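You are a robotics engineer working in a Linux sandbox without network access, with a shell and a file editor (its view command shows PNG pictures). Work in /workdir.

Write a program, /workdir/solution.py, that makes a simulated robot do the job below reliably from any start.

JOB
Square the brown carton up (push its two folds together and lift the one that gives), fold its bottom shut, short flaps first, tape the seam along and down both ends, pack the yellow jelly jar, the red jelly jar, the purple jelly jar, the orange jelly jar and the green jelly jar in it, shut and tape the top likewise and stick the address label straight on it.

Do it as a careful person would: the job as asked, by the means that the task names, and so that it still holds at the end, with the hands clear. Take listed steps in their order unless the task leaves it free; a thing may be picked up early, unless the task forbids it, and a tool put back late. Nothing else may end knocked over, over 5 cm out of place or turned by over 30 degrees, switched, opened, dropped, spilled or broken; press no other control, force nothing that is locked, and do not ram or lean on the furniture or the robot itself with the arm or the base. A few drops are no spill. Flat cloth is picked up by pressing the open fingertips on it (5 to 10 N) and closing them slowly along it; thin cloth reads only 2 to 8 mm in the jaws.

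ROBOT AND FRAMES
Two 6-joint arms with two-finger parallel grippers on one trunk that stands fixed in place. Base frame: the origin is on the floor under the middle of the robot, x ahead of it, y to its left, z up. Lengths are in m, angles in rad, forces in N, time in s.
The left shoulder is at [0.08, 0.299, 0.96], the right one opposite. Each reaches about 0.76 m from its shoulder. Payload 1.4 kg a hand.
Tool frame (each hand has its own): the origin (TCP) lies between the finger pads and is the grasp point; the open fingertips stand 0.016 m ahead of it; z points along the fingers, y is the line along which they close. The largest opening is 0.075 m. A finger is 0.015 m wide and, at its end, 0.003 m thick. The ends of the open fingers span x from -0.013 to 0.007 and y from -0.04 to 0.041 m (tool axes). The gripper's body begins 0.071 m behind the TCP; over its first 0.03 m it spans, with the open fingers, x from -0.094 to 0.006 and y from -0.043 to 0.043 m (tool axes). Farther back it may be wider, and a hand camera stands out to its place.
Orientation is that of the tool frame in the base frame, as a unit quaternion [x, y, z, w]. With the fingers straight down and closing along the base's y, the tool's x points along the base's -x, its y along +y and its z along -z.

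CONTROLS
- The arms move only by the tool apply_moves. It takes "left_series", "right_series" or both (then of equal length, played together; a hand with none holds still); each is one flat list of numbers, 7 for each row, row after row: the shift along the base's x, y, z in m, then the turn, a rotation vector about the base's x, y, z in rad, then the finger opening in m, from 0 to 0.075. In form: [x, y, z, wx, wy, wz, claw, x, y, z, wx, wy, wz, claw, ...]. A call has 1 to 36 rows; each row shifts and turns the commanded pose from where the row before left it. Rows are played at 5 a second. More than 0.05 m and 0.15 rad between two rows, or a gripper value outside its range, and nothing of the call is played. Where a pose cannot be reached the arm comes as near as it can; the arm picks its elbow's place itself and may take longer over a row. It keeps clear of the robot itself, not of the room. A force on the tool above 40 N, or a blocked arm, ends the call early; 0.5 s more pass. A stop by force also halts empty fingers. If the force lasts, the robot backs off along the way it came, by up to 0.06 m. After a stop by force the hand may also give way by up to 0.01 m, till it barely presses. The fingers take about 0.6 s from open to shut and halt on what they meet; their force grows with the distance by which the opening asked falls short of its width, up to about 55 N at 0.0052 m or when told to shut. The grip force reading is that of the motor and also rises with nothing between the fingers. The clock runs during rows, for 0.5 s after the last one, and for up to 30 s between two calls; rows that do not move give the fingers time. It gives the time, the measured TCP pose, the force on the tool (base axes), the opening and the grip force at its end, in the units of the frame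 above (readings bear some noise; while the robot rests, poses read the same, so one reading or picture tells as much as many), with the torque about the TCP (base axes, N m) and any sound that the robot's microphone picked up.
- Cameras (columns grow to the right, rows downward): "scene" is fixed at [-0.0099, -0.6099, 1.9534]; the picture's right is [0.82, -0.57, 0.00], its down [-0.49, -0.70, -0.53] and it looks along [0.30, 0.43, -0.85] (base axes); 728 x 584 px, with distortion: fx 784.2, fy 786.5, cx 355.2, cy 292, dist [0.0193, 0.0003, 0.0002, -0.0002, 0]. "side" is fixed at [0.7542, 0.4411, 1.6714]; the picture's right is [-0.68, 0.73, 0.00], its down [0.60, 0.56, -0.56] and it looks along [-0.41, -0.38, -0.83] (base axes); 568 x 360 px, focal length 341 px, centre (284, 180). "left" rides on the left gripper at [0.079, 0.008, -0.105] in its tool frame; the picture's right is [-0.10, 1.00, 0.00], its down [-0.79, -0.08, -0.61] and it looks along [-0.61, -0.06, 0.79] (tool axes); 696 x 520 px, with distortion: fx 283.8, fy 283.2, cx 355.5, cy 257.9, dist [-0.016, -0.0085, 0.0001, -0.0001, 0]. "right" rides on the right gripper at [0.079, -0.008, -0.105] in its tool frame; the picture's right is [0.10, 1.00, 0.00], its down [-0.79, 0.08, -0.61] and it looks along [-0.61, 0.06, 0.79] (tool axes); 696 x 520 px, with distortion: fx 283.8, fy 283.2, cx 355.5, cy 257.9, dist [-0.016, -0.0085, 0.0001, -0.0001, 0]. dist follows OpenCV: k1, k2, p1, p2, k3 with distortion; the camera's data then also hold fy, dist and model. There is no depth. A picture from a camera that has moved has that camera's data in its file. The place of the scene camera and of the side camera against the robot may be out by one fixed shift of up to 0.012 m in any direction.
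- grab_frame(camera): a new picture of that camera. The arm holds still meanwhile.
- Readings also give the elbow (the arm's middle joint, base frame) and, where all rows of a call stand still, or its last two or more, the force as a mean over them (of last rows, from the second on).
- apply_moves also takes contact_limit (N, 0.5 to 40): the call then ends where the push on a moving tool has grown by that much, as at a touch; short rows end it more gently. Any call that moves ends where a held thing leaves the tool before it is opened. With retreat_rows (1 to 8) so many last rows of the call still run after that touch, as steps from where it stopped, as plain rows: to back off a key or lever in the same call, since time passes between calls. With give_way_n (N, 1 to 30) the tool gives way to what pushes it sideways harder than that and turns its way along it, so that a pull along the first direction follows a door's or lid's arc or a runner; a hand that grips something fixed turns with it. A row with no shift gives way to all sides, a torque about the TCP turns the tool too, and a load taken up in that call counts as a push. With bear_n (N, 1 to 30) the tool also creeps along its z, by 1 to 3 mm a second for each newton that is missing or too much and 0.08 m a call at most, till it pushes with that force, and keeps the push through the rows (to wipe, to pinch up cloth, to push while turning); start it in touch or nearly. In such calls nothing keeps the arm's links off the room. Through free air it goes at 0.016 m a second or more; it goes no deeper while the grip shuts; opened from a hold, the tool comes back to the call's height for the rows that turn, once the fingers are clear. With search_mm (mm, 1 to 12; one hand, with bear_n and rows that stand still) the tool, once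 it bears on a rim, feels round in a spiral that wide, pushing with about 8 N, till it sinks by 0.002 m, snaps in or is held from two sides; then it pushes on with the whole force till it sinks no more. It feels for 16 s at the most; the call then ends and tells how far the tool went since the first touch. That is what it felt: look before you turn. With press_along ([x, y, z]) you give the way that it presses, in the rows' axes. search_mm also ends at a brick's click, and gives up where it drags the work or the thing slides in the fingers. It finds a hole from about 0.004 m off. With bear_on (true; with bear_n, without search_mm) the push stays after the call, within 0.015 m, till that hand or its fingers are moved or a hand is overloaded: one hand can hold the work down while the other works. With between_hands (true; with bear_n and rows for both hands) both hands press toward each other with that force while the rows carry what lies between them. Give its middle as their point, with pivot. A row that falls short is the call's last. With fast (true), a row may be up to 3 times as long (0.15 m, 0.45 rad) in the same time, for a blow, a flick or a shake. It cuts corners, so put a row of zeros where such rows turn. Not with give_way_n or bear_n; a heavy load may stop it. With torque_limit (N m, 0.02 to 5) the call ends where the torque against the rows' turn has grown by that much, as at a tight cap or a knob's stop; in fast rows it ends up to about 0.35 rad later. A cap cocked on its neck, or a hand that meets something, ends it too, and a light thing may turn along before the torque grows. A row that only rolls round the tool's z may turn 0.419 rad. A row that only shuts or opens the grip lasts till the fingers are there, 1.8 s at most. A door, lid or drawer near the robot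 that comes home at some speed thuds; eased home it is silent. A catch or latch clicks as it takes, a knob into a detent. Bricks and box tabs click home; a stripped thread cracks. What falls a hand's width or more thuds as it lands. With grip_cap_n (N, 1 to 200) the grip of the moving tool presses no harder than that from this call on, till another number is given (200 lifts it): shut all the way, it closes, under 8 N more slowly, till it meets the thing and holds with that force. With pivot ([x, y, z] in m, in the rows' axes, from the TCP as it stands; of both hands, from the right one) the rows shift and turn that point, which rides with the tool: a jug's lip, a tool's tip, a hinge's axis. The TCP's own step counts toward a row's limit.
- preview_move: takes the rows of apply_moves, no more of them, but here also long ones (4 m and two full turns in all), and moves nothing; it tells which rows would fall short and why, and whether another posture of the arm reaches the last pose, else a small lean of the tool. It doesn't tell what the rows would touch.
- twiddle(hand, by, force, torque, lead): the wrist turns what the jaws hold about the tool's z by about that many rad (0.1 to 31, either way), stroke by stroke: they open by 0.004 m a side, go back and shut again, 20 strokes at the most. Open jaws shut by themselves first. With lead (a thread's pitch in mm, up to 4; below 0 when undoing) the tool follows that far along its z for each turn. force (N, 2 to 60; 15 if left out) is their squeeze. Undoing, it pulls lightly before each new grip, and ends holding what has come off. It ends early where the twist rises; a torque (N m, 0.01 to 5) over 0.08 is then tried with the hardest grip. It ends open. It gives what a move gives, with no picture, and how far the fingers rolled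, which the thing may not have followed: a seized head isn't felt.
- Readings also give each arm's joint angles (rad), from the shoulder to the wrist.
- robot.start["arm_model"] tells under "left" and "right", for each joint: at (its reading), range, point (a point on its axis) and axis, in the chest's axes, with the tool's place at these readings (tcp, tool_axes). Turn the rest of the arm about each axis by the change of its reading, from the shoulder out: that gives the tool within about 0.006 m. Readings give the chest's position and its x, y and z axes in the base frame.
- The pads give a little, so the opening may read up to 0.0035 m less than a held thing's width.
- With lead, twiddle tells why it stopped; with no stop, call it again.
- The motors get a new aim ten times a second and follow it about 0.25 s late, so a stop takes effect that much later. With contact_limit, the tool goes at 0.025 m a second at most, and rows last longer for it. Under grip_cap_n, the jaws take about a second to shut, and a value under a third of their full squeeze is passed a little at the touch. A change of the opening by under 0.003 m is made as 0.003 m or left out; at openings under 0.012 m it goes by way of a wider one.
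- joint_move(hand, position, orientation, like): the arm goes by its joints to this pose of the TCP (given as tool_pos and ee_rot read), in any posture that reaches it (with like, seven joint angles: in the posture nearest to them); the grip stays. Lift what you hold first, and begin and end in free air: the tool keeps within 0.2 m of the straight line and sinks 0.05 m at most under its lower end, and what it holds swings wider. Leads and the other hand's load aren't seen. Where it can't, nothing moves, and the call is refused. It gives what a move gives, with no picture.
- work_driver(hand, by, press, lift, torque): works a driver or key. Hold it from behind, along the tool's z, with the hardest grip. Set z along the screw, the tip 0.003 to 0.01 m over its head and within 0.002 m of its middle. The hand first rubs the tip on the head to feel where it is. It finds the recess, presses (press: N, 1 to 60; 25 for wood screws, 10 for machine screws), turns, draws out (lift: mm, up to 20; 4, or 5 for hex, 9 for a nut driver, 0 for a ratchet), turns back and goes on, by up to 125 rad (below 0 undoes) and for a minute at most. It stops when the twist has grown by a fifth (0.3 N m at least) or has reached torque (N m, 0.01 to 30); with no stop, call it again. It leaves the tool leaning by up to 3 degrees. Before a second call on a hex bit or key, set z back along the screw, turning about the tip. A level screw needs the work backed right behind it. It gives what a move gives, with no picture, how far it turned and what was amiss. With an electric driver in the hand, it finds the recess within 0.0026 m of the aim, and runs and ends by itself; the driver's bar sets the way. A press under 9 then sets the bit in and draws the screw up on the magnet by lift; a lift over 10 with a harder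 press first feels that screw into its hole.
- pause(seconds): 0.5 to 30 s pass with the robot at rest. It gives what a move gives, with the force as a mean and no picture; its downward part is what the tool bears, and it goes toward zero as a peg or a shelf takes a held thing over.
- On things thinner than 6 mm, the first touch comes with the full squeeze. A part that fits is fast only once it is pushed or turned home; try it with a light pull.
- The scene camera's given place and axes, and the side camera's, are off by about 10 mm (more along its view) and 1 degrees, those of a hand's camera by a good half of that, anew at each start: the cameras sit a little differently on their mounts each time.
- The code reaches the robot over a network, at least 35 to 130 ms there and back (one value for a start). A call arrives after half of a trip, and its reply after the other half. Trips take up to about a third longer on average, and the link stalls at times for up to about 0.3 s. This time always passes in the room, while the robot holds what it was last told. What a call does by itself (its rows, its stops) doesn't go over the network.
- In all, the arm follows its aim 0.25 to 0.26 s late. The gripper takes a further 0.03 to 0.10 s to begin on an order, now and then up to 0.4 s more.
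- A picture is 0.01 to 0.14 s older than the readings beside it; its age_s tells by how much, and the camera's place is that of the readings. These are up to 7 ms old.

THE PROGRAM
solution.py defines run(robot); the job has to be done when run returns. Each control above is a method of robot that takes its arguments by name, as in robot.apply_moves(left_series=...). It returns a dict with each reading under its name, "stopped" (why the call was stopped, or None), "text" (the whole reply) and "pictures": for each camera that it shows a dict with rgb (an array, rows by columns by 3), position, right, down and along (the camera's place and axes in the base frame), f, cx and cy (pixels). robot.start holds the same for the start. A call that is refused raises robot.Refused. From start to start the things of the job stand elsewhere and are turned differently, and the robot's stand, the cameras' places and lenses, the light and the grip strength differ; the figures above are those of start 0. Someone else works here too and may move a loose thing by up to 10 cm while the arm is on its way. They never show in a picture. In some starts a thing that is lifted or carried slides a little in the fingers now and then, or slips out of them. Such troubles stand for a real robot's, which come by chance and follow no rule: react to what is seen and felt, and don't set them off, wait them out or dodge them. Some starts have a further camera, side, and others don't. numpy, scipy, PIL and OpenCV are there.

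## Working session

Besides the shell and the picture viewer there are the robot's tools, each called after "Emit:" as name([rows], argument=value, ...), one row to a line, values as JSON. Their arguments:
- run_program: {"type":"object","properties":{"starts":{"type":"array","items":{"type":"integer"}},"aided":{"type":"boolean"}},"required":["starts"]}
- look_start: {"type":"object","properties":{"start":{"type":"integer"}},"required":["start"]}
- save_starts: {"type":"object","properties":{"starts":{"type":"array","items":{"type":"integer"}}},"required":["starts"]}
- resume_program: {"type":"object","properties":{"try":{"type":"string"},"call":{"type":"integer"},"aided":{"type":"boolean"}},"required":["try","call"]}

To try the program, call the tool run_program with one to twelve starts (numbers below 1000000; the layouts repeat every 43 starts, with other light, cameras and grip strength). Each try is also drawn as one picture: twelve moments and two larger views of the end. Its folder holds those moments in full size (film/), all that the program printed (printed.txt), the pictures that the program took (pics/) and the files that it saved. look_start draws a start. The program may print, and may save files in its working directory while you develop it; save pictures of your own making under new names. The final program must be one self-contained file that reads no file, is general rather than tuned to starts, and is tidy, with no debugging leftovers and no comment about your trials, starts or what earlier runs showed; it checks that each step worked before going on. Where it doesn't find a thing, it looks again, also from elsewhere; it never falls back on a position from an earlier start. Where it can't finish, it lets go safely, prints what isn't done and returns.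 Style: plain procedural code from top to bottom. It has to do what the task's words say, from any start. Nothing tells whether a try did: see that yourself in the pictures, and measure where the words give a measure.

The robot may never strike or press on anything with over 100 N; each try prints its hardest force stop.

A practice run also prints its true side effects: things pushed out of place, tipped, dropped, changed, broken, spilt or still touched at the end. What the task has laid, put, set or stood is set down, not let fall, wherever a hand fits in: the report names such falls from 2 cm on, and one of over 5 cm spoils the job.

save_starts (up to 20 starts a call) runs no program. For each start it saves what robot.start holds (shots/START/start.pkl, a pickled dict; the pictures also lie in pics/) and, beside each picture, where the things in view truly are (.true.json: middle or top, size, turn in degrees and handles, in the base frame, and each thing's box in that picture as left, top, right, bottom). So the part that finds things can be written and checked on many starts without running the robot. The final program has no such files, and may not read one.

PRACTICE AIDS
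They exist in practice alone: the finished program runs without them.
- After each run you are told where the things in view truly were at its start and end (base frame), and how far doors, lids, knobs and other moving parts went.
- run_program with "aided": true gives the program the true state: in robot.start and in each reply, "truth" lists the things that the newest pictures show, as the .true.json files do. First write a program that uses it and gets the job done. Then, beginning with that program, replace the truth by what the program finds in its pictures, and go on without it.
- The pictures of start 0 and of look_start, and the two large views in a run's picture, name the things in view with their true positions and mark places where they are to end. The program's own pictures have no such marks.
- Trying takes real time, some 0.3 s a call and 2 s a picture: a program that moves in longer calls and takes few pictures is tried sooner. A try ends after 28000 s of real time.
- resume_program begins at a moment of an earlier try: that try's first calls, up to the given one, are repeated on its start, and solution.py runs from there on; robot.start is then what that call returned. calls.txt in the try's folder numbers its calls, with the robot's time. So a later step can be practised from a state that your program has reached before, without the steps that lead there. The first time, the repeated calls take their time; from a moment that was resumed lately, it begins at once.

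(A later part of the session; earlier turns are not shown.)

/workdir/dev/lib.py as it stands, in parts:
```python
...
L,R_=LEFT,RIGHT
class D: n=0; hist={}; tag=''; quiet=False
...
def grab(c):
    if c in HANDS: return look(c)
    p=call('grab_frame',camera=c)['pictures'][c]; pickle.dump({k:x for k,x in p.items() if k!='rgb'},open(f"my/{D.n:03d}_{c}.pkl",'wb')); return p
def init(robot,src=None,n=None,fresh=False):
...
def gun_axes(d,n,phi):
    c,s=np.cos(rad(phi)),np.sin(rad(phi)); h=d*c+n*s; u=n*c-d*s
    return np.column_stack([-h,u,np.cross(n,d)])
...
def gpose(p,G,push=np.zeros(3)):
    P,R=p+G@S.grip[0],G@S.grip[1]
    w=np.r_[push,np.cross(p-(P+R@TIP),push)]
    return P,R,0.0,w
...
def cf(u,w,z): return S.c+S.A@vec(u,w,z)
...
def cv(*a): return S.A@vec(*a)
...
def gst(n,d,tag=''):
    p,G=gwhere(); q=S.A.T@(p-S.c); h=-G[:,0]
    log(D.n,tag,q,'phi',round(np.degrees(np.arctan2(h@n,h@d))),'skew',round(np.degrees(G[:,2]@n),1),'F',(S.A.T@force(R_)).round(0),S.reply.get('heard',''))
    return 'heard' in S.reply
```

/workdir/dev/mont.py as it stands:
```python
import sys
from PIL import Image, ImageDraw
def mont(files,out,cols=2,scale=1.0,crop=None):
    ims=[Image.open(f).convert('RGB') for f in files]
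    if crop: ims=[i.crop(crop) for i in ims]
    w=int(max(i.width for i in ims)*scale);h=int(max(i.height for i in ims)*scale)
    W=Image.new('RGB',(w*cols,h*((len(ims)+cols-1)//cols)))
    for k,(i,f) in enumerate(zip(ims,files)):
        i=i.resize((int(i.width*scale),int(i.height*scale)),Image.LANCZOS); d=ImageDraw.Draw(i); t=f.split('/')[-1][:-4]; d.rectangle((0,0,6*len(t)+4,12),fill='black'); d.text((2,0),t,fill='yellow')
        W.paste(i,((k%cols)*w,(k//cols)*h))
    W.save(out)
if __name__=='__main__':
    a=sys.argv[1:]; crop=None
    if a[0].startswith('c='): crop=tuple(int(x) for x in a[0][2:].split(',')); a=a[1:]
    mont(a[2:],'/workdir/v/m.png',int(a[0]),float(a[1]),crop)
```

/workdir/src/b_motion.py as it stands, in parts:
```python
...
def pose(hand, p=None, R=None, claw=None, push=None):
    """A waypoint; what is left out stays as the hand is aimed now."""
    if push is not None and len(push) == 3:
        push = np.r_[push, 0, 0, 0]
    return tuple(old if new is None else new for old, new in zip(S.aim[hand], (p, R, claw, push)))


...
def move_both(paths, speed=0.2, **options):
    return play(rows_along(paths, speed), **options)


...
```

View /workdir/start0/pics/000_scene.png

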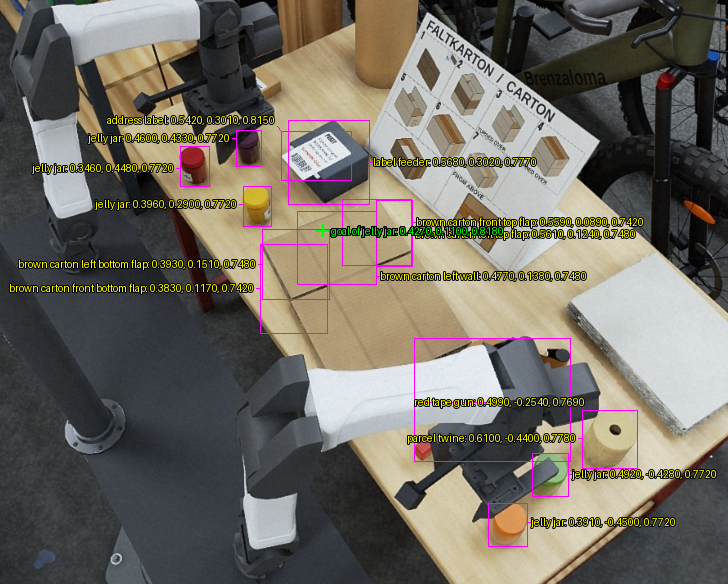

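```bash
cd /workdir && cat last.sh z.sh dev/dry.py dev/t.py dev/search1.py dev/geo.py; for r in 064 066 075 078; do echo == $r; cat runs/${r}_start17/solution.py | tail -n +3; cat runs/${r}_start17/log.txt | cut -c1-170 | tail -40; done
```

```text
#!/bin/bash
# usage: last.sh cols scale [crop] : prints the log of the newest run, montage of its pictures
R=$(ls -d /workdir/runs/* | sort -V | tail -1); echo $R; cat $R/log.txt | cut -c1-${W:-260} | tail -${N:-60}; rm -f /workdir/v/m.png
[ -n "$1" ] && python3 /workdir/dev/mont.py $3 $1 $2 $R/my/*.png
#!/bin/bash
# z.sh scale file:l,t,r,b ...   (files in newest run's my/, or run/file)
R=$(ls -d /workdir/runs/* | sort -V | tail -1); python3 - $R "$@" <<'P'
import sys,glob
from PIL import Image,ImageDraw
R=sys.argv[1]; sc=float(sys.argv[2]); ims=[]
for a in sys.argv[3:]:
    f,_,b=a.partition(':')
    fs=sorted(glob.glob('/workdir/runs/'+f.split('/')[0]+'*/my/'+f.split('/')[1]+'*.png') if '/' in f else glob.glob(R+'/my/'+f+'*.png'))
    for f in fs:
        im=Image.open(f)
        if b: im=im.crop(tuple(map(int,b.split(','))))
        im=im.resize((int(im.width*sc),int(im.height*sc)),Image.LANCZOS); ImageDraw.Draw(im).text((2,2),f.split('/')[-1],fill='yellow'); ims.append(im)
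x=y=h=0; pos=[]
for im in ims:
    if x and x+im.width>1500: x=0; y+=h; h=0
    pos.append((x,y)); x+=im.width; h=max(h,im.height)
o=Image.new('RGB',(max(p[0]+i.width for p,i in zip(pos,ims)),y+h))
for p,im in zip(pos,ims): o.paste(im,p)
o.save('/workdir/v/m.png')
P
"dry run of solution.py on a kinematic stand-in: catches reach problems and typos"
import sys,os,pickle,glob,shutil,re
os.makedirs('/tmp/dry',exist_ok=True); os.chdir('/tmp/dry'); [os.remove(f) for f in glob.glob('*.*')]
sys.path.insert(0,'/workdir/dev'); import lib; from lib import *
class Fake:
    class Refused(Exception): pass
    def __init__(s):
        s.start=pickle.load(open(f'/workdir/shots/{os.environ.get("START",17)}/start.pkl','rb')); s.r=dict(s.start); s.t=0; s.pics=s.start['pictures']; s.r.pop('pictures'); s.r['truth']=[]; s.r['stopped']=None
    def sync(s):
        for h in HANDS:
            p,R=S.command[h]; q=inverse(h,p,R)[0]
            if S.aim[h][3].any() or S.load[h][0]: q=q-torques(h,q,S.aim[h][3])/STIFFNESS
            k=SIDE[h]; p,R=forward(h,q)
            s.r[h+'_joint angles']=[-k*q[0],q[1],0,q[2],q[3],k*q[4]+np.pi/2,-k*q[5]]; s.r[h+'_tool_pos']=p.tolist(); s.r[h+'_ee_rot']=Rotation.from_matrix(R).as_quat().tolist(); s.r[h+'_opening']=S.aim[h][2]; S.joints[h]=q
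        S.reply=s.r
    def apply_moves(s,**k): s.r['time_s']+=0.5+max(len(v) for n,v in k.items() if 'series' in n)/35; return s.r
    def joint_move(s,**k): return s.r
    def pause(s,**k): return s.r
    def grab_frame(s,camera): return {**s.r,'pictures':{camera:s.pics[camera]}}
F=Fake(); _p=lib._play
def _play(rows,**k): r=_p(rows,**k); F.sync(); return r
lib._play=_play; _i=lib.init
def init(*a,**k): _i(*a,**k); F.sync()
lib.init=init
g={}; exec(open(sys.argv[1] if len(sys.argv)>1 else '/workdir/solution.py').read(),g); g['run'](F)
t=open('log.txt').read() if os.path.exists('log.txt') else ''
if os.environ.get('V'): print(t)
else:
    bad=[l for l in t.split('\n') if '!' in l]; print('\n'.join(bad[:8])); 
    if 'Error' in t or 'Trouble' in t: print(t[-900:])
    print('dry: calls',D.n,'time',round(F.r['time_s']))
import sys; sys.path.insert(0,'/workdir/dev')
from lib import *
def load(run,n):
    f=open(glob.glob(f'/workdir/runs/{run}*')[0]+'/hist.pkl','rb'); H={}
    try:
        while 1: k,v=pickle.load(f); H[k]=v
    except EOFError: pass
    vars(S).update(pickle.loads(H[n]))
import sys; sys.path.insert(0,'/workdir/dev')
from lib import *
S.errors={h:np.zeros(12) for h in HANDS}
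def res(h,p,R):
    q,st=inverse(h,p,R); return min((q-JOINT_LOW).min(),(JOINT_HIGH-q).min(),8*st-0.1)
def gp(g,p,G): return p+G@g[0],G@g[1]
def best(g,p,d,n,phis):
    o=[]
    for phi in phis:
        P,R=gp(g,p,gun_axes(d,n,phi)); r=res(R_,P,R)
        cam=P+R@vec(0.09,0,-0.11); body=P+R@vec(-0.044,0,-0.12)
        r=min(r,4*(np.hypot(*(cam-ARM_BASE[R_])[:2])-0.10),4*(np.hypot(*(P-ARM_BASE[R_])[:2])-0.16))
        o.append((r,phi))
    return max(o)
out=[]
for flip in (0,1):
 for tilt in ((0,20,40,55) if not flip else (0,20,40)):
  for back in (0.185,):
   g=(vec(-back,0.025,0),pointing(0,tilt,180*flip)); rows=[]
   for az in range(0,360,15):
    d=azv(az)
    for cx in (0.42,0.47,0.52):
     for cy in (-0.15,-0.08,0,0.08):
      m=[]
      for H in (0.18,0.107):
        c=vec(cx,cy,T+H)
        m+=[best(g,c-d*0.125-EZ*0.05,EZ,-d,(10,25,40,55)),best(g,c-d*0.125,EZ,-d,(10,25,40,55)),best(g,c+EZ*0.011,d,EZ,(40,60,80,100,120)),best(g,c+d*0.125,-EZ,d,(80,100,120)),best(g,c+d*0.125-EZ*0.05,-EZ,d,(80,100,120))]
        if min(m)[0]<-0.1: break
      rows.append((round(min(m)[0],2),az,cx,cy,[x[1] for x in m]))
   rows.sort(reverse=True); print('flip',flip,'tilt',tilt)
   seen=set()
   for r in rows:
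     if r[1] not in seen and len(seen)<(9 if r[0]>0.15 else 2): seen.add(r[1]); print('  ',r)
import sys; sys.path.insert(0,'/workdir/dev')
from lib import *
from scipy.spatial import cKDTree
from PIL import ImageDraw
if not hasattr(S,'errors'): S.errors={h:np.zeros(12) for h in HANDS}
def boxpts(lo,hi,step=0.012):
    g=[np.linspace(a,b,max(2,int(abs(b-a)/step)+1)) for a,b in zip(lo,hi)]
    P=np.stack(np.meshgrid(*g),-1).reshape(-1,3); return P[(np.isclose(P,lo)|np.isclose(P,hi)).any(1)]
def cyl(a,b,r,step=0.02):
    a,b=np.array(a,float),np.array(b,float); z=unit(b-a); x=unit(np.cross(z,[0.3,0.5,0.8])); y=np.cross(z,x); n=max(2,int(np.linalg.norm(b-a)/step)+1)
    t=np.linspace(0,2*np.pi,11)[:-1]; ring=np.cos(t)[:,None]*x+np.sin(t)[:,None]*y
    return np.vstack([c+r*ring for c in np.linspace(a,b,n)]+[a,b])
_F={}
def fingers(o):
    o=round(o,3)
    if o not in _F:
        P=[]
        for s in (-1,1):
            for t in np.linspace(0,1,9):
                z=0.016-0.058*t; x0=-0.007-0.083*t; w=0.003+0.028*t
                for x in np.linspace(x0,0.008,2+int(8*t)): P+=[(x,s*o/2,z),(x,s*(o/2+w),z)]
                P+=[(x0,s*(o+w)/2,z),(0.008,s*(o+w)/2,z)]
        _F[o]=np.array(P)
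    return _F[o]
BODY=np.vstack([boxpts((-0.094,-0.045,-0.07),(0.006,0.045,-0.042)),cyl((-0.044,0,-0.07),(-0.044,0,-0.2),0.033),boxpts((0,-0.008,-0.118),(0.07,0.008,-0.105)),boxpts((0.065,-0.025,-0.13),(0.105,0.025,-0.095))])
def hand_pts(p,R,o): return np.vstack([fingers(o),BODY])@R.T+p
def arm_pts(h,p,R):
    q=inverse(h,p,R)[0]; A=rot_z(q[0]); s=ARM_BASE[h]+A[:,0]*SHOULDER; A=A@rot_y(q[1]); e=s+A[:,2]*UPPER_ARM; A=A@rot_y(q[2]-np.pi/2); w=e+A@FOREARM; e2=e+A[:,2]*0.06
    B=A@rot_y(q[3]); c=w+B[:,0]*WRIST
    return np.vstack([cyl(s,e,0.035),cyl(e2,w,0.03),cyl(e,e2,0.04),cyl(w-B[:,1]*0.04,w+B[:,1]*0.04,0.033),cyl(c,c+B[:,2]*0.1,0.033),cyl(w+B[:,2]*0.06,c+B[:,2]*0.06,0.02)])
def allpts(h,p,R,o): return np.vstack([hand_pts(p,R,o),arm_pts(h,p,R)])
def body_gap(P):
    d=np.maximum(np.c_[P[:,0]-0.15,abs(P[:,1])-0.41,P[:,2]-0.86],0); return np.linalg.norm(d,axis=1).min()
def gap(P,Q): return cKDTree(P).query(Q)[0].min()
GUN=np.vstack([cyl((0,0,-0.026),(0,0,0.026),0.011,0.01),cyl((-0.104,0.056,-0.026),(-0.104,0.056,0.026),0.051),boxpts((-0.28,0.014,-0.012),(-0.16,0.034,0.022)),boxpts((-0.016,0.005,-0.026),(0.002,0.03,0.026)),[(a,b,-0.029) for a in np.linspace(-0.16,0,14) for b in (-a*0.09-0.006,-a*0.3+0.006)]])
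def gun_pts(p,G): return GUN@G.T+p
# carton frame: u long, w across (front wall at -w), z from the rim that is worked on (up = out of the opening)
def plates(short=(0,0),long=(0,0),theta=90,below=0.101):
    out={}; c,s=np.cos(rad(theta)),np.sin(rad(theta)); e=vec(c,s,0)
    for k,sg in enumerate((-1,1)):
        m=vec(sg*0.11,0,0); n=sg*vec(s,-c,0); a=rad(short[k]); f=np.cos(a)*EZ-np.sin(a)*n
        out['ws%d'%k]=(m+n*0.00175-EZ*below/2,e*0.075,EZ*below/2); out['s%d'%k]=(m+n*0.00175-EZ*0.004+f*0.038,e*0.072,f*0.038)
        m=e*0.075*sg; n=sg*EY; a=rad(long[k]); f=np.cos(a)*EZ-np.sin(a)*n
        out['wl%d'%k]=(m+n*0.00175-EZ*below/2,EX*0.11,EZ*below/2); out['l%d'%k]=(m+n*0.00175+f*0.038,EX*0.107,f*0.038)
    return out
def place(pl,c,yaw): A=rot_z(rad(yaw)); return {k:(c+A@m,A@a,A@b) for k,(m,a,b) in pl.items()}
def plate_gap(P,pl):
    m,a,b=pl; la,lb=np.linalg.norm(a),np.linalg.norm(b); X=(P-m)@np.column_stack([a/la,b/lb,np.cross(a/la,b/lb)])
    return np.linalg.norm(np.maximum(abs(X)-[la,lb,0.00175],0),axis=1).min()
def draw(scenes,sc=900):
    rows=[]
    for clouds,pls in scenes:
        ims=[]
        for ax,c in (((-EY,-EX),(0,-0.33)),((-EY,-EZ),(0,-0.97)),((EX,-EZ),(0.36,-0.97))):
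            im=Image.new('RGB',(560,440),'white'); d=ImageDraw.Draw(im); f=lambda P:(np.array(P)@np.array(ax).T-c)*sc+[280,220]
            d.line([tuple(x) for x in f([(0.3,-0.6,T),(0.3,0.6,T),(0.7,0.6,T)])],'green'); d.line([tuple(x) for x in f([(0.15,-0.41,0.8),(0.15,-0.41,0.86),(0.15,0.41,0.86),(0,0.41,0.86)])],'gray')
            for m,a,b in pls.values(): d.polygon([tuple(x) for x in f([m+a+b,m+a-b,m-a-b,m-a+b])],outline='brown')
            for P,col in zip(clouds,('blue','red','orange')):
                for x,y in f(P): d.rectangle((x,y,x+1,y+1),fill=col)
            ims.append(np.array(im))
        rows.append(np.hstack(ims))
    Image.fromarray(np.vstack(rows)).save('/workdir/v/m.png')
== 064
@main
def run(robot):
    init(robot,'062',111)
    p,R=where(L); go(L,p+vec(0,0,0.05),push=NO_PUSH,speed=0.05); shift(L,vec(0,0.15,0.03))
    camto(L,cf(-0.24,-0.2,0.08),cf(-0.12,0,0),up=15)
    grab(L)
    for x in (-0.03,-0.09):
        gmove([(x,0.012,123,(0,-4))]); gcf()
    gmove([(-0.1,0.012,123,(0,-1)),(-0.11,0.014,123),(-0.18,0.014,125)]); gcf()
    grab(L)
    for z in (0.0,-0.015,-0.03):
        gmove([(-0.18,z,127)]); gcf(); 
    grab(L); grab('side')
#112 [180] L[0.464 0.116 0.971] e[0 0 -6] r1 F[-6 3 -2] o52 g0 
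#113 [182] L[0.467 0.265 1.006] e[3 -1 -1] r0 F[4 0 2] o52 g0 
#114 [184] L[0.456 0.258 0.916] e[1 -1 -2] r1 F[5 -2 2] o75 g0 
#116 [186] R[0.359 -0.049 1.083] e[-6 -8 5] r4 F[0 -3 0] o22 g56 heard:rip 
  roller  [-0.011  0.005  0.01 ] ga [-0.5   0.03 -0.87] gn [ 0.   -1.   -0.03] F [ 2.2  1.9 -0.3]
#117 [189] R[0.394 0. 1.083] e[-6 -7 6] r4 F[-1 -4 0] o22 g56 heard:rip, rip 
  roller  [-0.07   0.004  0.009] ga [-0.49  0.03 -0.87] gn [ 0.   -1.   -0.03] F [ 3.4  1.5 -0.5]
  !reserve right -0.05 [ 1.06  1.14  0.24  1.53 -1.24 -1.17]
#118 [192] R[0.443 0.07 1.072] e[-7 -6 -3] r1 F[-2 0 -5] o22 g56 
  roller  [-0.168 -0.002  0.008] ga [-0.56  0.   -0.83] gn [ 0.01 -1.   -0.01] F [ 1.  -1.1 -4.8]
  !reserve right -0.01 [ 1.06  1.15  0.24  1.5  -1.24 -1.17]
#120 [194] R[0.442 0.068 1.062] e[-5 -4 6] r3 F[2 9 0] o22 g56 
  roller  [-0.167 -0.001 -0.   ] ga [-0.56  0.01 -0.83] gn [ 0.   -1.   -0.01] F [-8.5 -3.7 -0.1]
#121 [195] R[0.441 0.065 1.06 ] e[-5 -7 20] r3 F[2 6 1] o22 g56 
  roller  [-0.169  0.009  0.003] ga [-0.59  0.05 -0.81] gn [-0.01 -1.   -0.05] F [-6.3 -2.   1.4]
#122 [196] R[0.44 0.063 1.057] e[-6 -9 32] r5 F[1 7 2] o22 g55 heard:snap 
  roller  [-0.171  0.015  0.004] ga [-0.61  0.07 -0.79] gn [-0.03 -1.   -0.07] F [-6.6 -3.   1.9]
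== 066
@main
def run(robot):
    init(robot,'065',128)
    move(L,*swing(L,tp(L,-0.05,0,0.05,cR(0,15,-90),0.04)))
    move(L,tp(L,-0.04,0,0.006,cR(0,10,-90),0.04),speed=0.05); move(L,tp(L,-0.04,0,0.004,cR(0,10,-90),0.04,cv(0,0,-14)),speed=0.05)
    gmove([(0.16,0.06,120),(0.15,-0.06,115)],speed=0.1); settle(R_); gcf()
    for x in (0.125,0.11,0.095,0.08):
        gmove([(x,-0.06,115)],speed=0.03); gcf()
    for z in (-0.045,-0.03,-0.015):
        gmove([(0.08,z,115)],speed=0.03); gcf()
    gmove([(0.16,-0.0,115)],speed=0.05); gcf()
    grab('scene')
#129 [204] L[0.457 0.091 0.972] e[1 3 -5] r1 F[-2 1 -1] o40 g0 C[0.363 0.08 0.866] y-130 t90 bb:90 bw:91 fb:90 lb:90 lw:89 rb:90 rw:89
#130 [206] L[0.458 0.084 0.944] e[7 5 11] r2 F[2 2 4] o40 g0 C[0.363 0.08 0.866] y-130 t90 bb:90 bw:91 fb:90 lb:90 lt:-1 lw:89 rb:90
#131 [207] L[0.45 0.086 0.931] e[0 7 0] r1 F[1 2 15] o39 g0 C[0.363 0.08 0.866] y-130 t90 bb:90 bw:91 fb:90 lb:90 lt:-1 lw:89 rb:90
  !reserve right -0.27 [ 1.29 -0.17  1.94  1.8  -1.21 -0.56]
#132 [211] R[0.274 -0.172 1.065] e[1 -3 41] r10 F[-7 -9 13] o22 g56 heard:rip C[0.364 0.079 0.866] y-130 t90 bb:90 bw:91 fb:90 lb:90 lt:-1 lw:89 rb:90
#133 [212] settle R[0.269 -0.17 1.006] e[-3 -1 -17] r6 F[-1 2 -2] o22 g56 heard:snap C[0.364 0.08 0.866] y-129 t90 bb:90 bw:91 fb:90 lb:90 lt:-1 lw:89 rb:90
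#134 [213] settle R[0.271 -0.167 1.013] e[-1 1 -11] r4 F[0 0 -5] o22 g56 C[0.364 0.08 0.866] y-129 t90 bb:90 bw:91 fb:90 lb:90 lt:-1 lw:89 rb:90
#135 [214] settle R[0.272 -0.17 1.021] e[-1 -1 -2] r1 F[-1 -1 -5] o22 g56 C[0.364 0.08 0.866] y-129 t90 bb:90 bw:91 fb:90 lb:90 lt:-1 lw:89 rb:90
#136 [215] settle R[0.273 -0.169 1.022] e[0 0 -1] r0 F[0 -2 -4] o22 g56 C[0.364 0.08 0.866] y-129 t90 bb:90 bw:91 fb:90 lb:90 lt:-1 lw:89 rb:90
  roller  [ 0.15  -0.001 -0.061] ga [-0.42 -0.01 -0.91] gn [-0.   -1.    0.01] F [ 1.2  1.4 -4.3]
#137 [217] R[0.286 -0.151 1.024] e[-2 -2 0] r0 F[0 -2 -4] o22 g56 C[0.364 0.08 0.866] y-129 t90 bb:90 bw:91 fb:90 lb:90 lt:-1 lw:89 rb:90
  roller  [ 0.128  0.    -0.06 ] ga [-0.42  0.   -0.91] gn [-0. -1.  0.] F [ 1.3  1.2 -3.7]
#138 [218] R[0.294 -0.143 1.022] e[-2 -6 -1] r4 F[-1 -5 -6] o22 g56 C[0.364 0.08 0.866] y-129 t90 bb:90 bw:91 fb:90 lb:90 lt:-1 lw:89 rb:90
  roller  [ 0.128  0.003 -0.068] ga [-0.36  0.   -0.93] gn [-0. -1. -0.] F [ 5.1  2.1 -5.8]
#139 [219] R[0.301 -0.135 1.022] e[-4 -11 -2] r7 F[-2 -5 -5] o22 g56 C[0.364 0.08 0.866] y-129 t90 bb:90 bw:91 fb:90 lb:90 lt:-1 lw:89 rb:90
  roller  [ 0.128  0.004 -0.074] ga [-0.31  0.01 -0.95] gn [ 0.01 -1.   -0.01] F [ 5.1  0.8 -4.9]
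#140 [221] R[0.308 -0.125 1.019] e[-5 -13 -4] r10 F[-2 -8 -5] o22 g56 C[0.364 0.08 0.866] y-129 t90 bb:90 bw:91 fb:90 lb:90 lt:-1 lw:89 rb:90
  roller  [ 0.125  0.003 -0.081] ga [-0.26 -0.   -0.97] gn [ 0. -1.  0.] F [ 7.6  3.4 -5. ]
#141 [222] R[0.309 -0.124 1.03 ] e[-4 -12 -8] r10 F[-2 -3 -6] o22 g56 C[0.364 0.08 0.866] y-129 t90 bb:90 bw:91 fb:90 lb:90 lt:-1 lw:89 rb:90
  roller  [ 0.124  0.003 -0.071] ga [-0.26 -0.   -0.97] gn [ 0. -1.  0.] F [ 4.   0.2 -6. ]
#142 [223] R[0.31 -0.125 1.045] e[-4 -13 -9] r10 F[-3 -4 -7] o22 g56 C[0.364 0.08 0.866] y-129 t90 bb:90 bw:91 fb:90 lb:90 lt:-1 lw:89 rb:90
  roller  [ 0.124  0.004 -0.056] ga [-0.26 -0.   -0.97] gn [-0. -1.  0.] F [ 4.9 -0.1 -7.2]
#143 [224] R[0.311 -0.12 1.051] e[-3 -8 -17] r9 F[-1 -9 -8] o22 g56 C[0.365 0.082 0.866] y-128 t90 bb:90 bw:91 fb:90 lb:90 lt:-1 lw:89 rb:90
  roller  [ 0.117 -0.003 -0.049] ga [-0.27 -0.03 -0.96] gn [ 0.   -1.    0.03] F [ 8.1  4.5 -7.5]
  !reserve right -0.07 [ 1.26 -0.1   2.06  1.6  -1.19 -0.65]
#144 [227] R[0.275 -0.157 1.067] e[8 20 -16] r11 F[4 1 -7] o22 g56 heard:rip C[0.365 0.082 0.866] y-128 t90 bb:90 bw:91 fb:90 lb:90 lt:-1 lw:89 rb:90
  roller  [ 0.112 -0.017  0.006] ga [-0.57 -0.07 -0.82] gn [-0.   -1.    0.09] F [-3.2  2.4 -7. ]
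== 075
@main
def run(robot):
    init(robot,'066',131); D.quiet=True
    u,w=S.A[:,0],S.A[:,1]
    gp=lambda x,z,phi,f=0: gpose(cf(x,0,z),gun_axes(EZ,u,phi),-f*u)
    move(R_,gp(0.08,0.04,40),gp(0.142,0.03,42),gp(0.142,-0.04,42),speed=0.06); gst(u,EZ)
    for phi in (42,33,25,17):
        move(R_,gp(0.145,-0.04,phi),speed=0.05); settle(R_)
        move(R_,gp(0.126,-0.04,phi),gp(0.126,-0.04,phi,4),speed=0.03); a=gst(u,EZ,'press')
        move(R_,gp(0.126,-0.025,phi,4),speed=0.03); a|=gst(u,EZ,'fwd')
        move(R_,gp(0.126,-0.012,phi,4),speed=0.03); a|=gst(u,EZ,'fwd')
        move(R_,gp(0.126,-0.012,phi),gp(0.145,-0.012,phi),speed=0.05); a|=gst(u,EZ,'off')
        if a: break
    grab('scene')
132  [ 0.148  0.004 -0.036] phi 40 skew 0.6 F [-0.  0. -4.] 
136 press [ 0.127 -0.009 -0.048] phi 41 skew 1.2 F [ 4.  3. -6.] 
137 fwd [ 0.125 -0.008 -0.032] phi 42 skew 0.4 F [ 3. -0. -6.] 
138 fwd [ 0.108 -0.009  0.001] phi 47 skew 0.2 F [-0.  0. -4.] 
139 off [ 0.13  -0.005 -0.006] phi 46 skew -0.2 F [-4.  2. -4.] 
143 press [ 0.125 -0.005 -0.046] phi 33 skew 0.3 F [ 5.  2. -5.] 
144 fwd [ 0.125 -0.004 -0.033] phi 33 skew -0.1 F [ 5.  0. -5.] 
145 fwd [ 0.116 -0.01  -0.023] phi 35 skew -0.3 F [ 6.  5. -8.] rip
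146 off [ 0.127 -0.005 -0.009] phi 37 skew -0.6 F [-3.  2. -5.] 
== 078
@main
def run(robot):
    init(robot,'076',134); D.quiet=True
    u,w=S.A[:,0],S.A[:,1]
    gp=lambda x,z,phi,fu=0,fz=0: gpose(cf(x,0,z),gun_axes(u,EZ,phi),-fu*u-fz*EZ)
    move(R_,gpose(gwhere()[0]+vec(-0.03,0,0.09),gun_axes(azv(54),EZ,150)),speed=0.1)
    path=swing(R_,gp(0.03,0.13,25)); log('!',[round(float((w[0]-w[1]@S.grip[1].T@S.grip[0])[2]),2) for w in path])
    move(R_,*path,gp(0.03,0.05,45),speed=0.1); retruth() if S.reply['truth'] else 0
    R=cR(0,35,90)
    move(L,*swing(L,tp(L,-0.085,-0.03,0.06,R,0.04)),tp(L,-0.085,0,0.03,R,0.04))
    move(L,tp(L,-0.085,0,0.006,R),tp(L,-0.085,0,0.004,R,0.04,cv(0,0,-12)),speed=0.05)
    move(R_,gp(0.0,0.03,52),speed=0.05); settle(R_)
    move(R_,gp(0,0.013,52),gp(0,0.013,52,0,4),speed=0.03); gst(EZ,u,'press')
    for x,phi in ((0.03,52),(0.06,45),(0.085,40),(0.105,33)):
        move(R_,gp(x,0.013,phi,0,4),speed=0.03); gst(EZ,u,'fwd')
    move(R_,gp(0.117,0.011,36),gp(0.127,-0.002,35),gp(0.128,-0.015,32),speed=0.03); gst(EZ,u,'over'); grab('scene')
    move(R_,gp(0.124,-0.015,30,3),speed=0.03); gst(EZ,u,'wall')
    for z in (-0.03,-0.045):
        move(R_,gp(0.124,z,30,3),speed=0.03); gst(EZ,u,'down')
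    for phi in (40,48):
        move(R_,gp(0.124,-0.045,phi,3),speed=0.03); gst(EZ,u,'tilt')
    move(R_,gp(0.124,-0.045,45),gp(0.14,-0.045,40),speed=0.03); gst(EZ,u,'off')
    move(R_,gp(0.135,-0.02,40),gp(0.125,0.0,40),gp(0.11,0.02,40),gp(0.03,0.06,40),speed=0.06); gst(EZ,u,'away')
    grab('scene')
! [1.03, 1.04, 1.05, 1.06, 1.06, 1.05, 1.04, 1.04, 1.04]
  frame [ 0.  0. -0.] -159.0
144 press [-0.001  0.     0.016] phi 52 skew -0.1 F [-3.  2.  2.] rip
145 fwd [ 0.024 -0.003  0.015] phi 51 skew 0.2 F [-2.  1.  1.] rip
146 fwd [ 0.054 -0.003  0.016] phi 44 skew 0.1 F [-2.  3.  1.] rip, rip
147 fwd [ 0.078 -0.     0.016] phi 38 skew 0.6 F [-2.  0.  1.] rip
148 fwd [0.098 0.    0.018] phi 31 skew 0.6 F [-2.  2.  1.] rip
  !reserve right -0.03 [-0.12 -0.08  2.23  1.57  1.27  0.13]
149 over [ 0.126 -0.002 -0.012] phi 31 skew -0.1 F [-1. -1. -3.] 
151 wall [ 0.122 -0.002 -0.014] phi 29 skew 0.4 F [ 1. -2. -2.] 
152 down [ 0.122 -0.002 -0.028] phi 29 skew -0.0 F [ 2.  4. -4.] 
153 down [ 0.122 -0.002 -0.041] phi 29 skew -0.0 F [ 3.  0. -3.] 
154 tilt [ 0.121 -0.    -0.042] phi 39 skew -0.7 F [ 4. -0. -6.] 
155 tilt [ 0.12  -0.001 -0.039] phi 47 skew -0.9 F [ 5. -3. -5.] 
156 off [ 0.138 -0.002 -0.045] phi 40 skew 0.2 F [-2.  0. -4.] 
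  !reserve right -0.02 [-0.06 -0.06  2.05  1.56  1.26  0.4 ]
157 away [0.032 0.001 0.06 ] phi 40 skew 0.0 F [ 2. -2. -6.] snap
```

```bash
cd /workdir && cat > solution.py <<'E'
import sys; sys.path.insert(0,'/workdir/dev')
from lib import *
@main
def run(robot):
    init(robot,'078',148); D.quiet=True
    u,w=S.A[:,0],S.A[:,1]
    gp=lambda x,z,phi,fu=0,fz=0: gpose(cf(x,0,z),gun_axes(u,EZ,phi),-fu*u-fz*EZ)
    def mv(x,z,phi,fu,fz,tag):
        move_both({R_:[gp(x,z,phi,fu,fz)],L:[pose(L,push=cv(fu,0,-14))]},speed=0.03); gst(EZ,u,tag)
    mv(0.112,0.014,30,0,5,'edge')
    for a in (25,50,70,90):
        c,s=np.cos(rad(a)),np.sin(rad(a))
        mv(0.111+0.011*s,0.003+0.011*c,28,6*s,5*c,'round%d'%a)
    for z in (-0.012,-0.026,-0.04,-0.055):
        mv(0.122,z,26,7,0,'down')
    mv(0.122,-0.055,26,10,0,'more')
    mv(0.122,-0.04,26,10,0,'up')
    grab('scene')
E
python3 dev/dry.py
```

```text
  !reserve right -0.02 [-0.12 -0.08  2.23  1.55  1.3   0.07]
  !reserve right -0.05 [-0.14 -0.07  2.27  1.59  1.31 -0.05]
  !reserve right -0.07 [-0.15 -0.07  2.29  1.6   1.3  -0.08]
  !reserve right -0.07 [-0.15 -0.06  2.3   1.6   1.3  -0.1 ]
  !reserve right -0.05 [-0.15 -0.06  2.31  1.59  1.3  -0.1 ]
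  !reserve right -0.04 [-0.16 -0.05  2.33  1.58  1.3  -0.13]
dry: calls 160 time 11
```

```bash
cd /workdir && sed -i 's/,28,6\*s/,22,6*s/; s/,26,/,20,/g; s/mv(0.112,0.014,30/mv(0.112,0.014,26/' solution.py && python3 dev/dry.py
```

```text
  !reserve right -0.04 [-0.14 -0.06  2.29  1.58  1.32 -0.1 ]
  !reserve right -0.1 [-0.17 -0.02  2.35  1.63  1.33 -0.32]
  !reserve right -0.04 [-0.14 -0.06  2.29  1.58  1.32 -0.1 ]
149 edge [0.098 0.004 0.023] phi 22 skew 1.2 F [-1.  0.  0.] 
  !reserve right -0.1 [-0.17 -0.02  2.35  1.63  1.33 -0.32]
Traceback (most recent call last):
  File "/workdir/dev/lib.py", line 74, in run
    try: f(robot)
         ~^^^^^^^
  File "<string>", line 13, in run
  File "<string>", line 9, in mv
  File "/workdir/src/b_motion.py", line 150, in move_both
    return play(rows_along(paths, speed), **options)
  File "/workdir/dev/lib.py", line 40, in play
    if reserve(h,*m[:2])<-0.08: raise Trouble('reach')
                                ^^^^^^^^^^^^^^^^^^^^^^
lib.Trouble: reach


dry: calls 149 time 2
```

Emit:
resume_program(try="runs/078_start17", call=148, aided=true)

```text
start 17: the program ran to its end; ended at 250 s after 1 calls; force stops 0; side effects: pc carton front bottom is still touched; pc gun is still touched; picture: runs/080_start17/film.png
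truly, at the start (base frame, m): brown carton middle [0.445, 0.085, 0.742], turned -90.0 degrees; jelly jar middle [0.331, 0.439, 0.772], turned 65.0 degrees; brown carton inside top [0.4, 0.085, 0.818], turned -90.0 degrees; jelly jar middle [0.409, 0.342, 0.772], turned -115.0 degrees; jelly jar middle [0.426, 0.441, 0.772], turned -154.0 degrees; jelly jar middle [0.51, -0.43, 0.772], turned -110.0 degrees; jelly jar middle [0.369, -0.496, 0.772], turned 27.0 degrees; address label middle [0.54, 0.305, 0.815], turned -90.0 degrees; red tape gun middle [0.489, -0.303, 0.769], turned 5.0 degrees; parcel twine middle [0.61, -0.49, 0.778], turned -90.0 degrees; brown carton right bottom flap middle [0.36, -0.1, 0.744], turned to -0.0 degrees (shut 90.0, open 0.0); gift tag box middle [0.57, 0.535, 0.755], turned -82.0 degrees; brown carton right wall middle [0.445, -0.1, 0.744], turned to 2.0 degrees (shut 90.0, open 0.0); brown carton back bottom flap middle [0.356, -0.065, 0.751], turned to 0.0 degrees (shut 90.0, open 0.0); brown carton back wall middle [0.445, -0.065, 0.751], turned to 178.0 degrees (shut 90.0, open 0.0); label feeder middle [0.566, 0.305, 0.777], turned -90.0 degrees
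truly, at the end (base frame, m): brown carton middle [0.436, 0.013, 0.866], turned -159.0 degrees; jelly jar middle [0.331, 0.439, 0.772], turned 65.0 degrees; brown carton inside top [0.464, -0.058, 0.911], turned -159.0 degrees; jelly jar middle [0.409, 0.342, 0.772], turned -115.0 degrees; jelly jar middle [0.426, 0.441, 0.772], turned -154.0 degrees; jelly jar middle [0.51, -0.43, 0.772], turned -110.0 degrees; jelly jar middle [0.369, -0.496, 0.772], turned 27.0 degrees; address label middle [0.54, 0.305, 0.815], turned -90.0 degrees; brown carton left bottom flap middle [0.531, -0.031, 0.913], turned to 90.0 degrees (shut 90.0, open 0.0); brown carton left wall middle [0.567, -0.018, 0.866], turned to 88.9 degrees (shut 90.0, open 0.0); red tape gun middle [0.257, -0.127, 1.031], turned 22.0 degrees; brown carton front bottom flap middle [0.45, -0.022, 0.917], turned to 90.3 degrees (shut 90.0, open 0.0); brown carton back bottom flap middle [0.476, -0.095, 0.917], turned to 89.9 degrees (shut 90.0, open 0.0); brown carton back wall middle [0.49, -0.131, 0.866], turned to 91.1 degrees (shut 90.0, open 0.0); brown carton right bottom flap middle [0.395, -0.086, 0.913], turned to 90.0 degrees (shut 90.0, open 0.0); brown carton left top flap middle [0.568, -0.018, 0.782], turned to -1.3 degrees (shut 90.0, open 0.0)
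truly, parts that move: brown carton right bottom flap turns from 90 (shut) to 0 (open) degrees: -0 at the start, -0 to 90 on the way, 90 at the end; brown carton right wall turns from 90 (shut) to 0 (open) degrees: 2 at the start, 2 to 88.9 on the way, 88.9 at the end; brown carton back bottom flap turns from 90 (shut) to 0 (open) degrees: 0 at the start, 0 to 89.9 on the way, 89.9 at the end; brown carton back wall turns from 90 (shut) to 0 (open) degrees: 178 at the start, 91.1 to 178 on the way, 91.1 at the end; brown carton front bottom flap turns from 90 (shut) to 0 (open) degrees: 90.3 at the start, 90.3 to 90.3 on the way, 90.3 at the end; brown carton left bottom flap turns from 90 (shut) to 0 (open) degrees: 90 at the start, 90 to 90 on the way, 90 at the end; brown carton front top flap turns from 90 (shut) to 0 (open) degrees: -0.1 at the start, -0.1 to -0.1 on the way, -0.1 at the end; brown carton left wall turns from 90 (shut) to 0 (open) degrees: 88.9 at the start, 88.9 to 88.9 on the way, 88.9 at the end
```

```bash
cd /workdir && W=170 ./last.sh 1 1
```

```text
/workdir/runs/080_start17
  !reserve right -0.04 [-0.14 -0.06  2.29  1.58  1.32 -0.1 ]
149 edge [0.1   0.002 0.018] phi 23 skew 1.5 F [ 1. -3.  1.] 
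  !reserve right -0.1 [-0.17 -0.02  2.35  1.63  1.33 -0.32]
Traceback (most recent call last):
  File "/workdir/dev/lib.py", line 74, in run
    try: f(robot)
         ~^^^^^^^
  File "solution.py", line 13, in run
    mv(0.111+0.011*s,0.003+0.011*c,22,6*s,5*c,'round%d'%a)
    ~~^^^^^^^^^^^^^^^^^^^^^^^^^^^^^^^^^^^^^^^^^^^^^^^^^^^^
  File "solution.py", line 9, in mv
    move_both({R_:[gp(x,z,phi,fu,fz)],L:[pose(L,push=cv(fu,0,-14))]},speed=0.03); gst(EZ,u,tag)
    ~~~~~~~~~^^^^^^^^^^^^^^^^^^^^^^^^^^^^^^^^^^^^^^^^^^^^^^^^^^^^^^^^^^^^^^^^^^^
  File "/workdir/src/b_motion.py", line 150, in move_both
    return play(rows_along(paths, speed), **options)
  File "/workdir/dev/lib.py", line 40, in play
    if reserve(h,*m[:2])<-0.08: raise Trouble('reach')
                                ^^^^^^^^^^^^^^^^^^^^^^
lib.Trouble: reach
Traceback (most recent call last):
  File "/workdir/dev/mont.py", line 15, in <module>
    mont(a[2:],'/workdir/v/m.png',int(a[0]),float(a[1]),crop)
    ~~~~^^^^^^^^^^^^^^^^^^^^^^^^^^^^^^^^^^^^^^^^^^^^^^^^^^^^^
  File "/workdir/dev/mont.py", line 4, in mont
    ims=[Image.open(f).convert('RGB') for f in files]
         ~~~~~~~~~~^^^
FileNotFoundError: [Errno 2] No such file or directory: '/workdir/runs/080_start17/my/*.png'
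```

```bash
cd /workdir && sed -i 's/,22,6\*s/,36,6*s/; s/,20,/,35,/g; s/mv(0.112,0.014,26/mv(0.112,0.014,36/' solution.py && python3 dev/dry.py
```

```text
  !reserve right -0.0 [-0.08 -0.08  2.14  1.54  1.27  0.27]
  !reserve right -0.02 [-0.09 -0.08  2.15  1.56  1.27  0.25]
  !reserve right -0.03 [-0.1  -0.08  2.17  1.57  1.27  0.22]
  !reserve right -0.03 [-0.1  -0.08  2.18  1.57  1.27  0.2 ]
  !reserve right -0.02 [-0.1  -0.08  2.19  1.56  1.27  0.2 ]
dry: calls 160 time 10
```

Emit:
resume_program(try="runs/078_start17", call=148, aided=false)

```text
start 17: the program ran to its end; ended at 261 s after 12 calls; force stops 0; side effects: pc carton front bottom is still touched; pc gun is still touched; picture: runs/081_start17/film.png
truly, at the start (base frame, m): brown carton middle [0.445, 0.085, 0.742], turned -90.0 degrees; jelly jar middle [0.331, 0.439, 0.772], turned 65.0 degrees; brown carton inside top [0.4, 0.085, 0.818], turned -90.0 degrees; jelly jar middle [0.409, 0.342, 0.772], turned -115.0 degrees; jelly jar middle [0.426, 0.441, 0.772], turned -154.0 degrees; jelly jar middle [0.51, -0.43, 0.772], turned -110.0 degrees; jelly jar middle [0.369, -0.496, 0.772], turned 27.0 degrees; address label middle [0.54, 0.305, 0.815], turned -90.0 degrees; red tape gun middle [0.489, -0.303, 0.769], turned 5.0 degrees; parcel twine middle [0.61, -0.49, 0.778], turned -90.0 degrees; brown carton right bottom flap middle [0.36, -0.1, 0.744], turned to -0.0 degrees (shut 90.0, open 0.0); gift tag box middle [0.57, 0.535, 0.755], turned -82.0 degrees; brown carton right wall middle [0.445, -0.1, 0.744], turned to 2.0 degrees (shut 90.0, open 0.0); brown carton back bottom flap middle [0.356, -0.065, 0.751], turned to 0.0 degrees (shut 90.0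, open 0.0); brown carton back wall middle [0.445, -0.065, 0.751], turned to 178.0 degrees (shut 90.0, open 0.0); label feeder middle [0.566, 0.305, 0.777], turned -90.0 degrees
truly, at the end (base frame, m): brown carton middle [0.41, 0.002, 0.866], turned -160.0 degrees; jelly jar middle [0.331, 0.439, 0.772], turned 65.0 degrees; brown carton inside top [0.436, -0.07, 0.911], turned -160.0 degrees; jelly jar middle [0.409, 0.342, 0.772], turned -115.0 degrees; jelly jar middle [0.426, 0.441, 0.772], turned -154.0 degrees; jelly jar middle [0.51, -0.43, 0.772], turned -110.0 degrees; jelly jar middle [0.369, -0.496, 0.772], turned 27.0 degrees; address label middle [0.54, 0.305, 0.815], turned -90.0 degrees; brown carton left bottom flap middle [0.504, -0.045, 0.913], turned to 90.0 degrees (shut 90.0, open 0.0); brown carton left wall middle [0.54, -0.032, 0.866], turned to 88.9 degrees (shut 90.0, open 0.0); red tape gun middle [0.294, -0.126, 1.031], turned 20.0 degrees; brown carton front bottom flap middle [0.423, -0.034, 0.917], turned to 90.3 degrees (shut 90.0, open 0.0); brown carton back bottom flap middle [0.447, -0.107, 0.917], turned to 89.9 degrees (shut 90.0, open 0.0); brown carton back wall middle [0.461, -0.143, 0.866], turned to 91.1 degrees (shut 90.0, open 0.0); brown carton left top flap middle [0.541, -0.032, 0.782], turned to -1.3 degrees (shut 90.0, open 0.0); brown carton right bottom flap middle [0.366, -0.097, 0.913], turned to 90.0 degrees (shut 90.0, open 0.0)
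truly, parts that move: brown carton right bottom flap turns from 90 (shut) to 0 (open) degrees: -0 at the start, -0 to 90 on the way, 90 at the end; brown carton right wall turns from 90 (shut) to 0 (open) degrees: 2 at the start, 2 to 2 on the way, 2 at the end; brown carton back bottom flap turns from 90 (shut) to 0 (open) degrees: 0 at the start, 0 to 89.9 on the way, 89.9 at the end; brown carton back wall turns from 90 (shut) to 0 (open) degrees: 178 at the start, 91.1 to 178 on the way, 91.1 at the end; brown carton left bottom flap turns from 90 (shut) to 0 (open) degrees: 90 at the start, 90 to 90 on the way, 90 at the end; brown carton left wall turns from 90 (shut) to 0 (open) degrees: 88.9 at the start, 88.9 to 88.9 on the way, 88.9 at the end; brown carton front bottom flap turns from 90 (shut) to 0 (open) degrees: 90.3 at the start, 90.3 to 90.3 on the way, 90.3 at the end; brown carton left top flap turns from 90 (shut) to 0 (open) degrees: -1.3 at the start, -1.3 to -1.3 on the way, -1.3 at the end
```

```bash
cd /workdir && W=170 ./last.sh 1 1 | grep -v reserve
```

```text
/workdir/runs/081_start17
149 edge [0.102 0.    0.018] phi 33 skew 0.4 F [ 0. -0.  0.] 
150 round25 [0.103 0.002 0.018] phi 33 skew 0.8 F [-0.  2. -0.] 
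151 round50 [0.1   0.007 0.017] phi 31 skew 1.8 F [ 0. -2. -3.] 
152 round70 [0.089 0.008 0.028] phi 27 skew 1.5 F [-1.  3. -4.] 
153 round90 [0.08  0.009 0.042] phi 24 skew 0.7 F [ 0. -2. -5.] 
154 down [0.076 0.011 0.035] phi 21 skew 1.1 F [-0. -1. -4.] snap
155 down [0.074 0.013 0.022] phi 21 skew 1.1 F [ 1. -0. -4.] 
156 down [0.071 0.014 0.011] phi 20 skew 1.5 F [ 0. -2. -3.] 
157 down [0.062 0.016 0.011] phi 17 skew 0.6 F [-1.  2. -2.] 
158 more [0.057 0.018 0.016] phi 15 skew 1.2 F [ 2. -2. -5.] 
159 up [0.056 0.019 0.028] phi 15 skew 1.0 F [-0.  0. -5.] 
```

View /workdir/v/m.png

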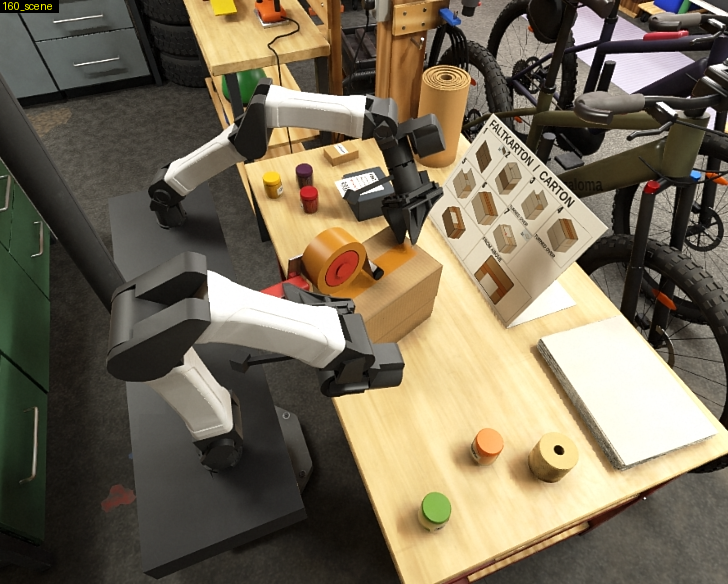

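```bash
cd /workdir && cat > solution.py <<'E'
import sys; sys.path.insert(0,'/workdir/dev')
from lib import *
@main
def run(robot):
    init(robot,'078',151); D.quiet=True
    u,w=S.A[:,0],S.A[:,1]
    gp=lambda x,z,phi,fu=0,fz=0: gpose(cf(x,0,z),gun_axes(u,EZ,phi),-fu*u-fz*EZ)
    def mv(x,z,phi,fu,fz,tag):
        move_both({R_:[gp(x,z,phi,fu,fz)],L:[pose(L,push=cv(fu*0.5,0,-15))]},speed=0.03); gst(EZ,u,tag)
    mv(0.122,-0.017,33,5,0,'f5')
    mv(0.122,-0.02,33,7,0,'f7')
    for z in (-0.03,-0.04,-0.05,-0.06,-0.07):
        mv(0.122,z,33,7,0,'down')
    grab('scene')
E
python3 dev/dry.py
```

```text
dry: calls 159 time 6
```

Emit:
resume_program(try="runs/078_start17", call=151, aided=false)

```text
start 17: the program ran to its end; ended at 260 s after 8 calls; force stops 0; side effects: pc carton front bottom is still touched; pc gun is still touched; picture: runs/082_start17/film.png
truly, at the start (base frame, m): brown carton middle [0.445, 0.085, 0.742], turned -90.0 degrees; jelly jar middle [0.331, 0.439, 0.772], turned 65.0 degrees; brown carton inside top [0.4, 0.085, 0.818], turned -90.0 degrees; jelly jar middle [0.409, 0.342, 0.772], turned -115.0 degrees; jelly jar middle [0.426, 0.441, 0.772], turned -154.0 degrees; jelly jar middle [0.51, -0.43, 0.772], turned -110.0 degrees; jelly jar middle [0.369, -0.496, 0.772], turned 27.0 degrees; address label middle [0.54, 0.305, 0.815], turned -90.0 degrees; red tape gun middle [0.489, -0.303, 0.769], turned 5.0 degrees; parcel twine middle [0.61, -0.49, 0.778], turned -90.0 degrees; brown carton right bottom flap middle [0.36, -0.1, 0.744], turned to -0.0 degrees (shut 90.0, open 0.0); gift tag box middle [0.57, 0.535, 0.755], turned -82.0 degrees; brown carton right wall middle [0.445, -0.1,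 0.744], turned to 2.0 degrees (shut 90.0, open 0.0); brown carton back bottom flap middle [0.356, -0.065, 0.751], turned to 0.0 degrees (shut 90.0, open 0.0); brown carton back wall middle [0.445, -0.065, 0.751], turned to 178.0 degrees (shut 90.0, open 0.0); label feeder middle [0.566, 0.305, 0.777], turned -90.0 degrees
truly, at the end (base frame, m): brown carton middle [0.436, 0.013, 0.866], turned -159.0 degrees; jelly jar middle [0.331, 0.439, 0.772], turned 65.0 degrees; brown carton inside top [0.464, -0.058, 0.911], turned -159.0 degrees; jelly jar middle [0.409, 0.342, 0.772], turned -115.0 degrees; jelly jar middle [0.426, 0.441, 0.772], turned -154.0 degrees; jelly jar middle [0.51, -0.43, 0.772], turned -110.0 degrees; jelly jar middle [0.369, -0.496, 0.772], turned 27.0 degrees; address label middle [0.54, 0.305, 0.815], turned -90.0 degrees; brown carton left bottom flap middle [0.531, -0.031, 0.913], turned to 90.0 degrees (shut 90.0, open 0.0); brown carton left wall middle [0.567, -0.018, 0.866], turned to 88.9 degrees (shut 90.0, open 0.0); red tape gun middle [0.255, -0.125, 0.97], turned 23.0 degrees; brown carton front bottom flap middle [0.45, -0.022, 0.917], turned to 90.3 degrees (shut 90.0, open 0.0); brown carton back bottom flap middle [0.476, -0.095, 0.917], turned to 89.9 degrees (shut 90.0, open 0.0); brown carton back wall middle [0.49, -0.131, 0.866], turned to 91.1 degrees (shut 90.0, open 0.0); brown carton right bottom flap middle [0.395, -0.086, 0.913], turned to 90.0 degrees (shut 90.0, open 0.0); brown carton left top flap middle [0.568, -0.017, 0.782], turned to -1.3 degrees (shut 90.0, open 0.0)
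truly, parts that move: brown carton right bottom flap turns from 90 (shut) to 0 (open) degrees: -0 at the start, -0 to 90 on the way, 90 at the end; brown carton right wall turns from 90 (shut) to 0 (open) degrees: 2 at the start, 2 to 2 on the way, 2 at the end; brown carton back bottom flap turns from 90 (shut) to 0 (open) degrees: 0 at the start, 0 to 89.9 on the way, 89.9 at the end; brown carton back wall turns from 90 (shut) to 0 (open) degrees: 178 at the start, 91.1 to 178 on the way, 91.1 at the end; brown carton left bottom flap turns from 90 (shut) to 0 (open) degrees: 90 at the start, 90 to 90 on the way, 90 at the end; brown carton left wall turns from 90 (shut) to 0 (open) degrees: 88.9 at the start, 88.9 to 88.9 on the way, 88.9 at the end; brown carton front bottom flap turns from 90 (shut) to 0 (open) degrees: 90.3 at the start, 90.3 to 90.3 on the way, 90.3 at the end; brown carton left top flap turns from 90 (shut) to 0 (open) degrees: -1.3 at the start, -1.3 to -1.3 on the way, -1.3 at the end
```

```bash
cd /workdir && W=170 ./last.sh 1 1 | grep -v reserve; ./z.sh 3 '1:250,180,480,380'
```

```text
/workdir/runs/082_start17
152 f5 [ 0.12  -0.001 -0.015] phi 32 skew -0.3 F [ 6.  0. -5.] 
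153 f7 [ 0.119 -0.001 -0.015] phi 32 skew -0.2 F [ 8. -3. -4.] 
154 down [ 0.12  -0.002 -0.024] phi 32 skew -0.5 F [ 6. -1. -4.] 
155 down [ 0.12  -0.002 -0.033] phi 32 skew -0.4 F [ 6.  0. -0.] 
156 down [ 0.12  -0.002 -0.043] phi 32 skew -0.5 F [ 6. -1. -3.] 
157 down [ 0.12  -0.002 -0.054] phi 32 skew -0.5 F [ 6. -1. -2.] 
158 down [ 0.12  -0.001 -0.065] phi 32 skew -0.3 F [ 7. -1. -2.] 
```

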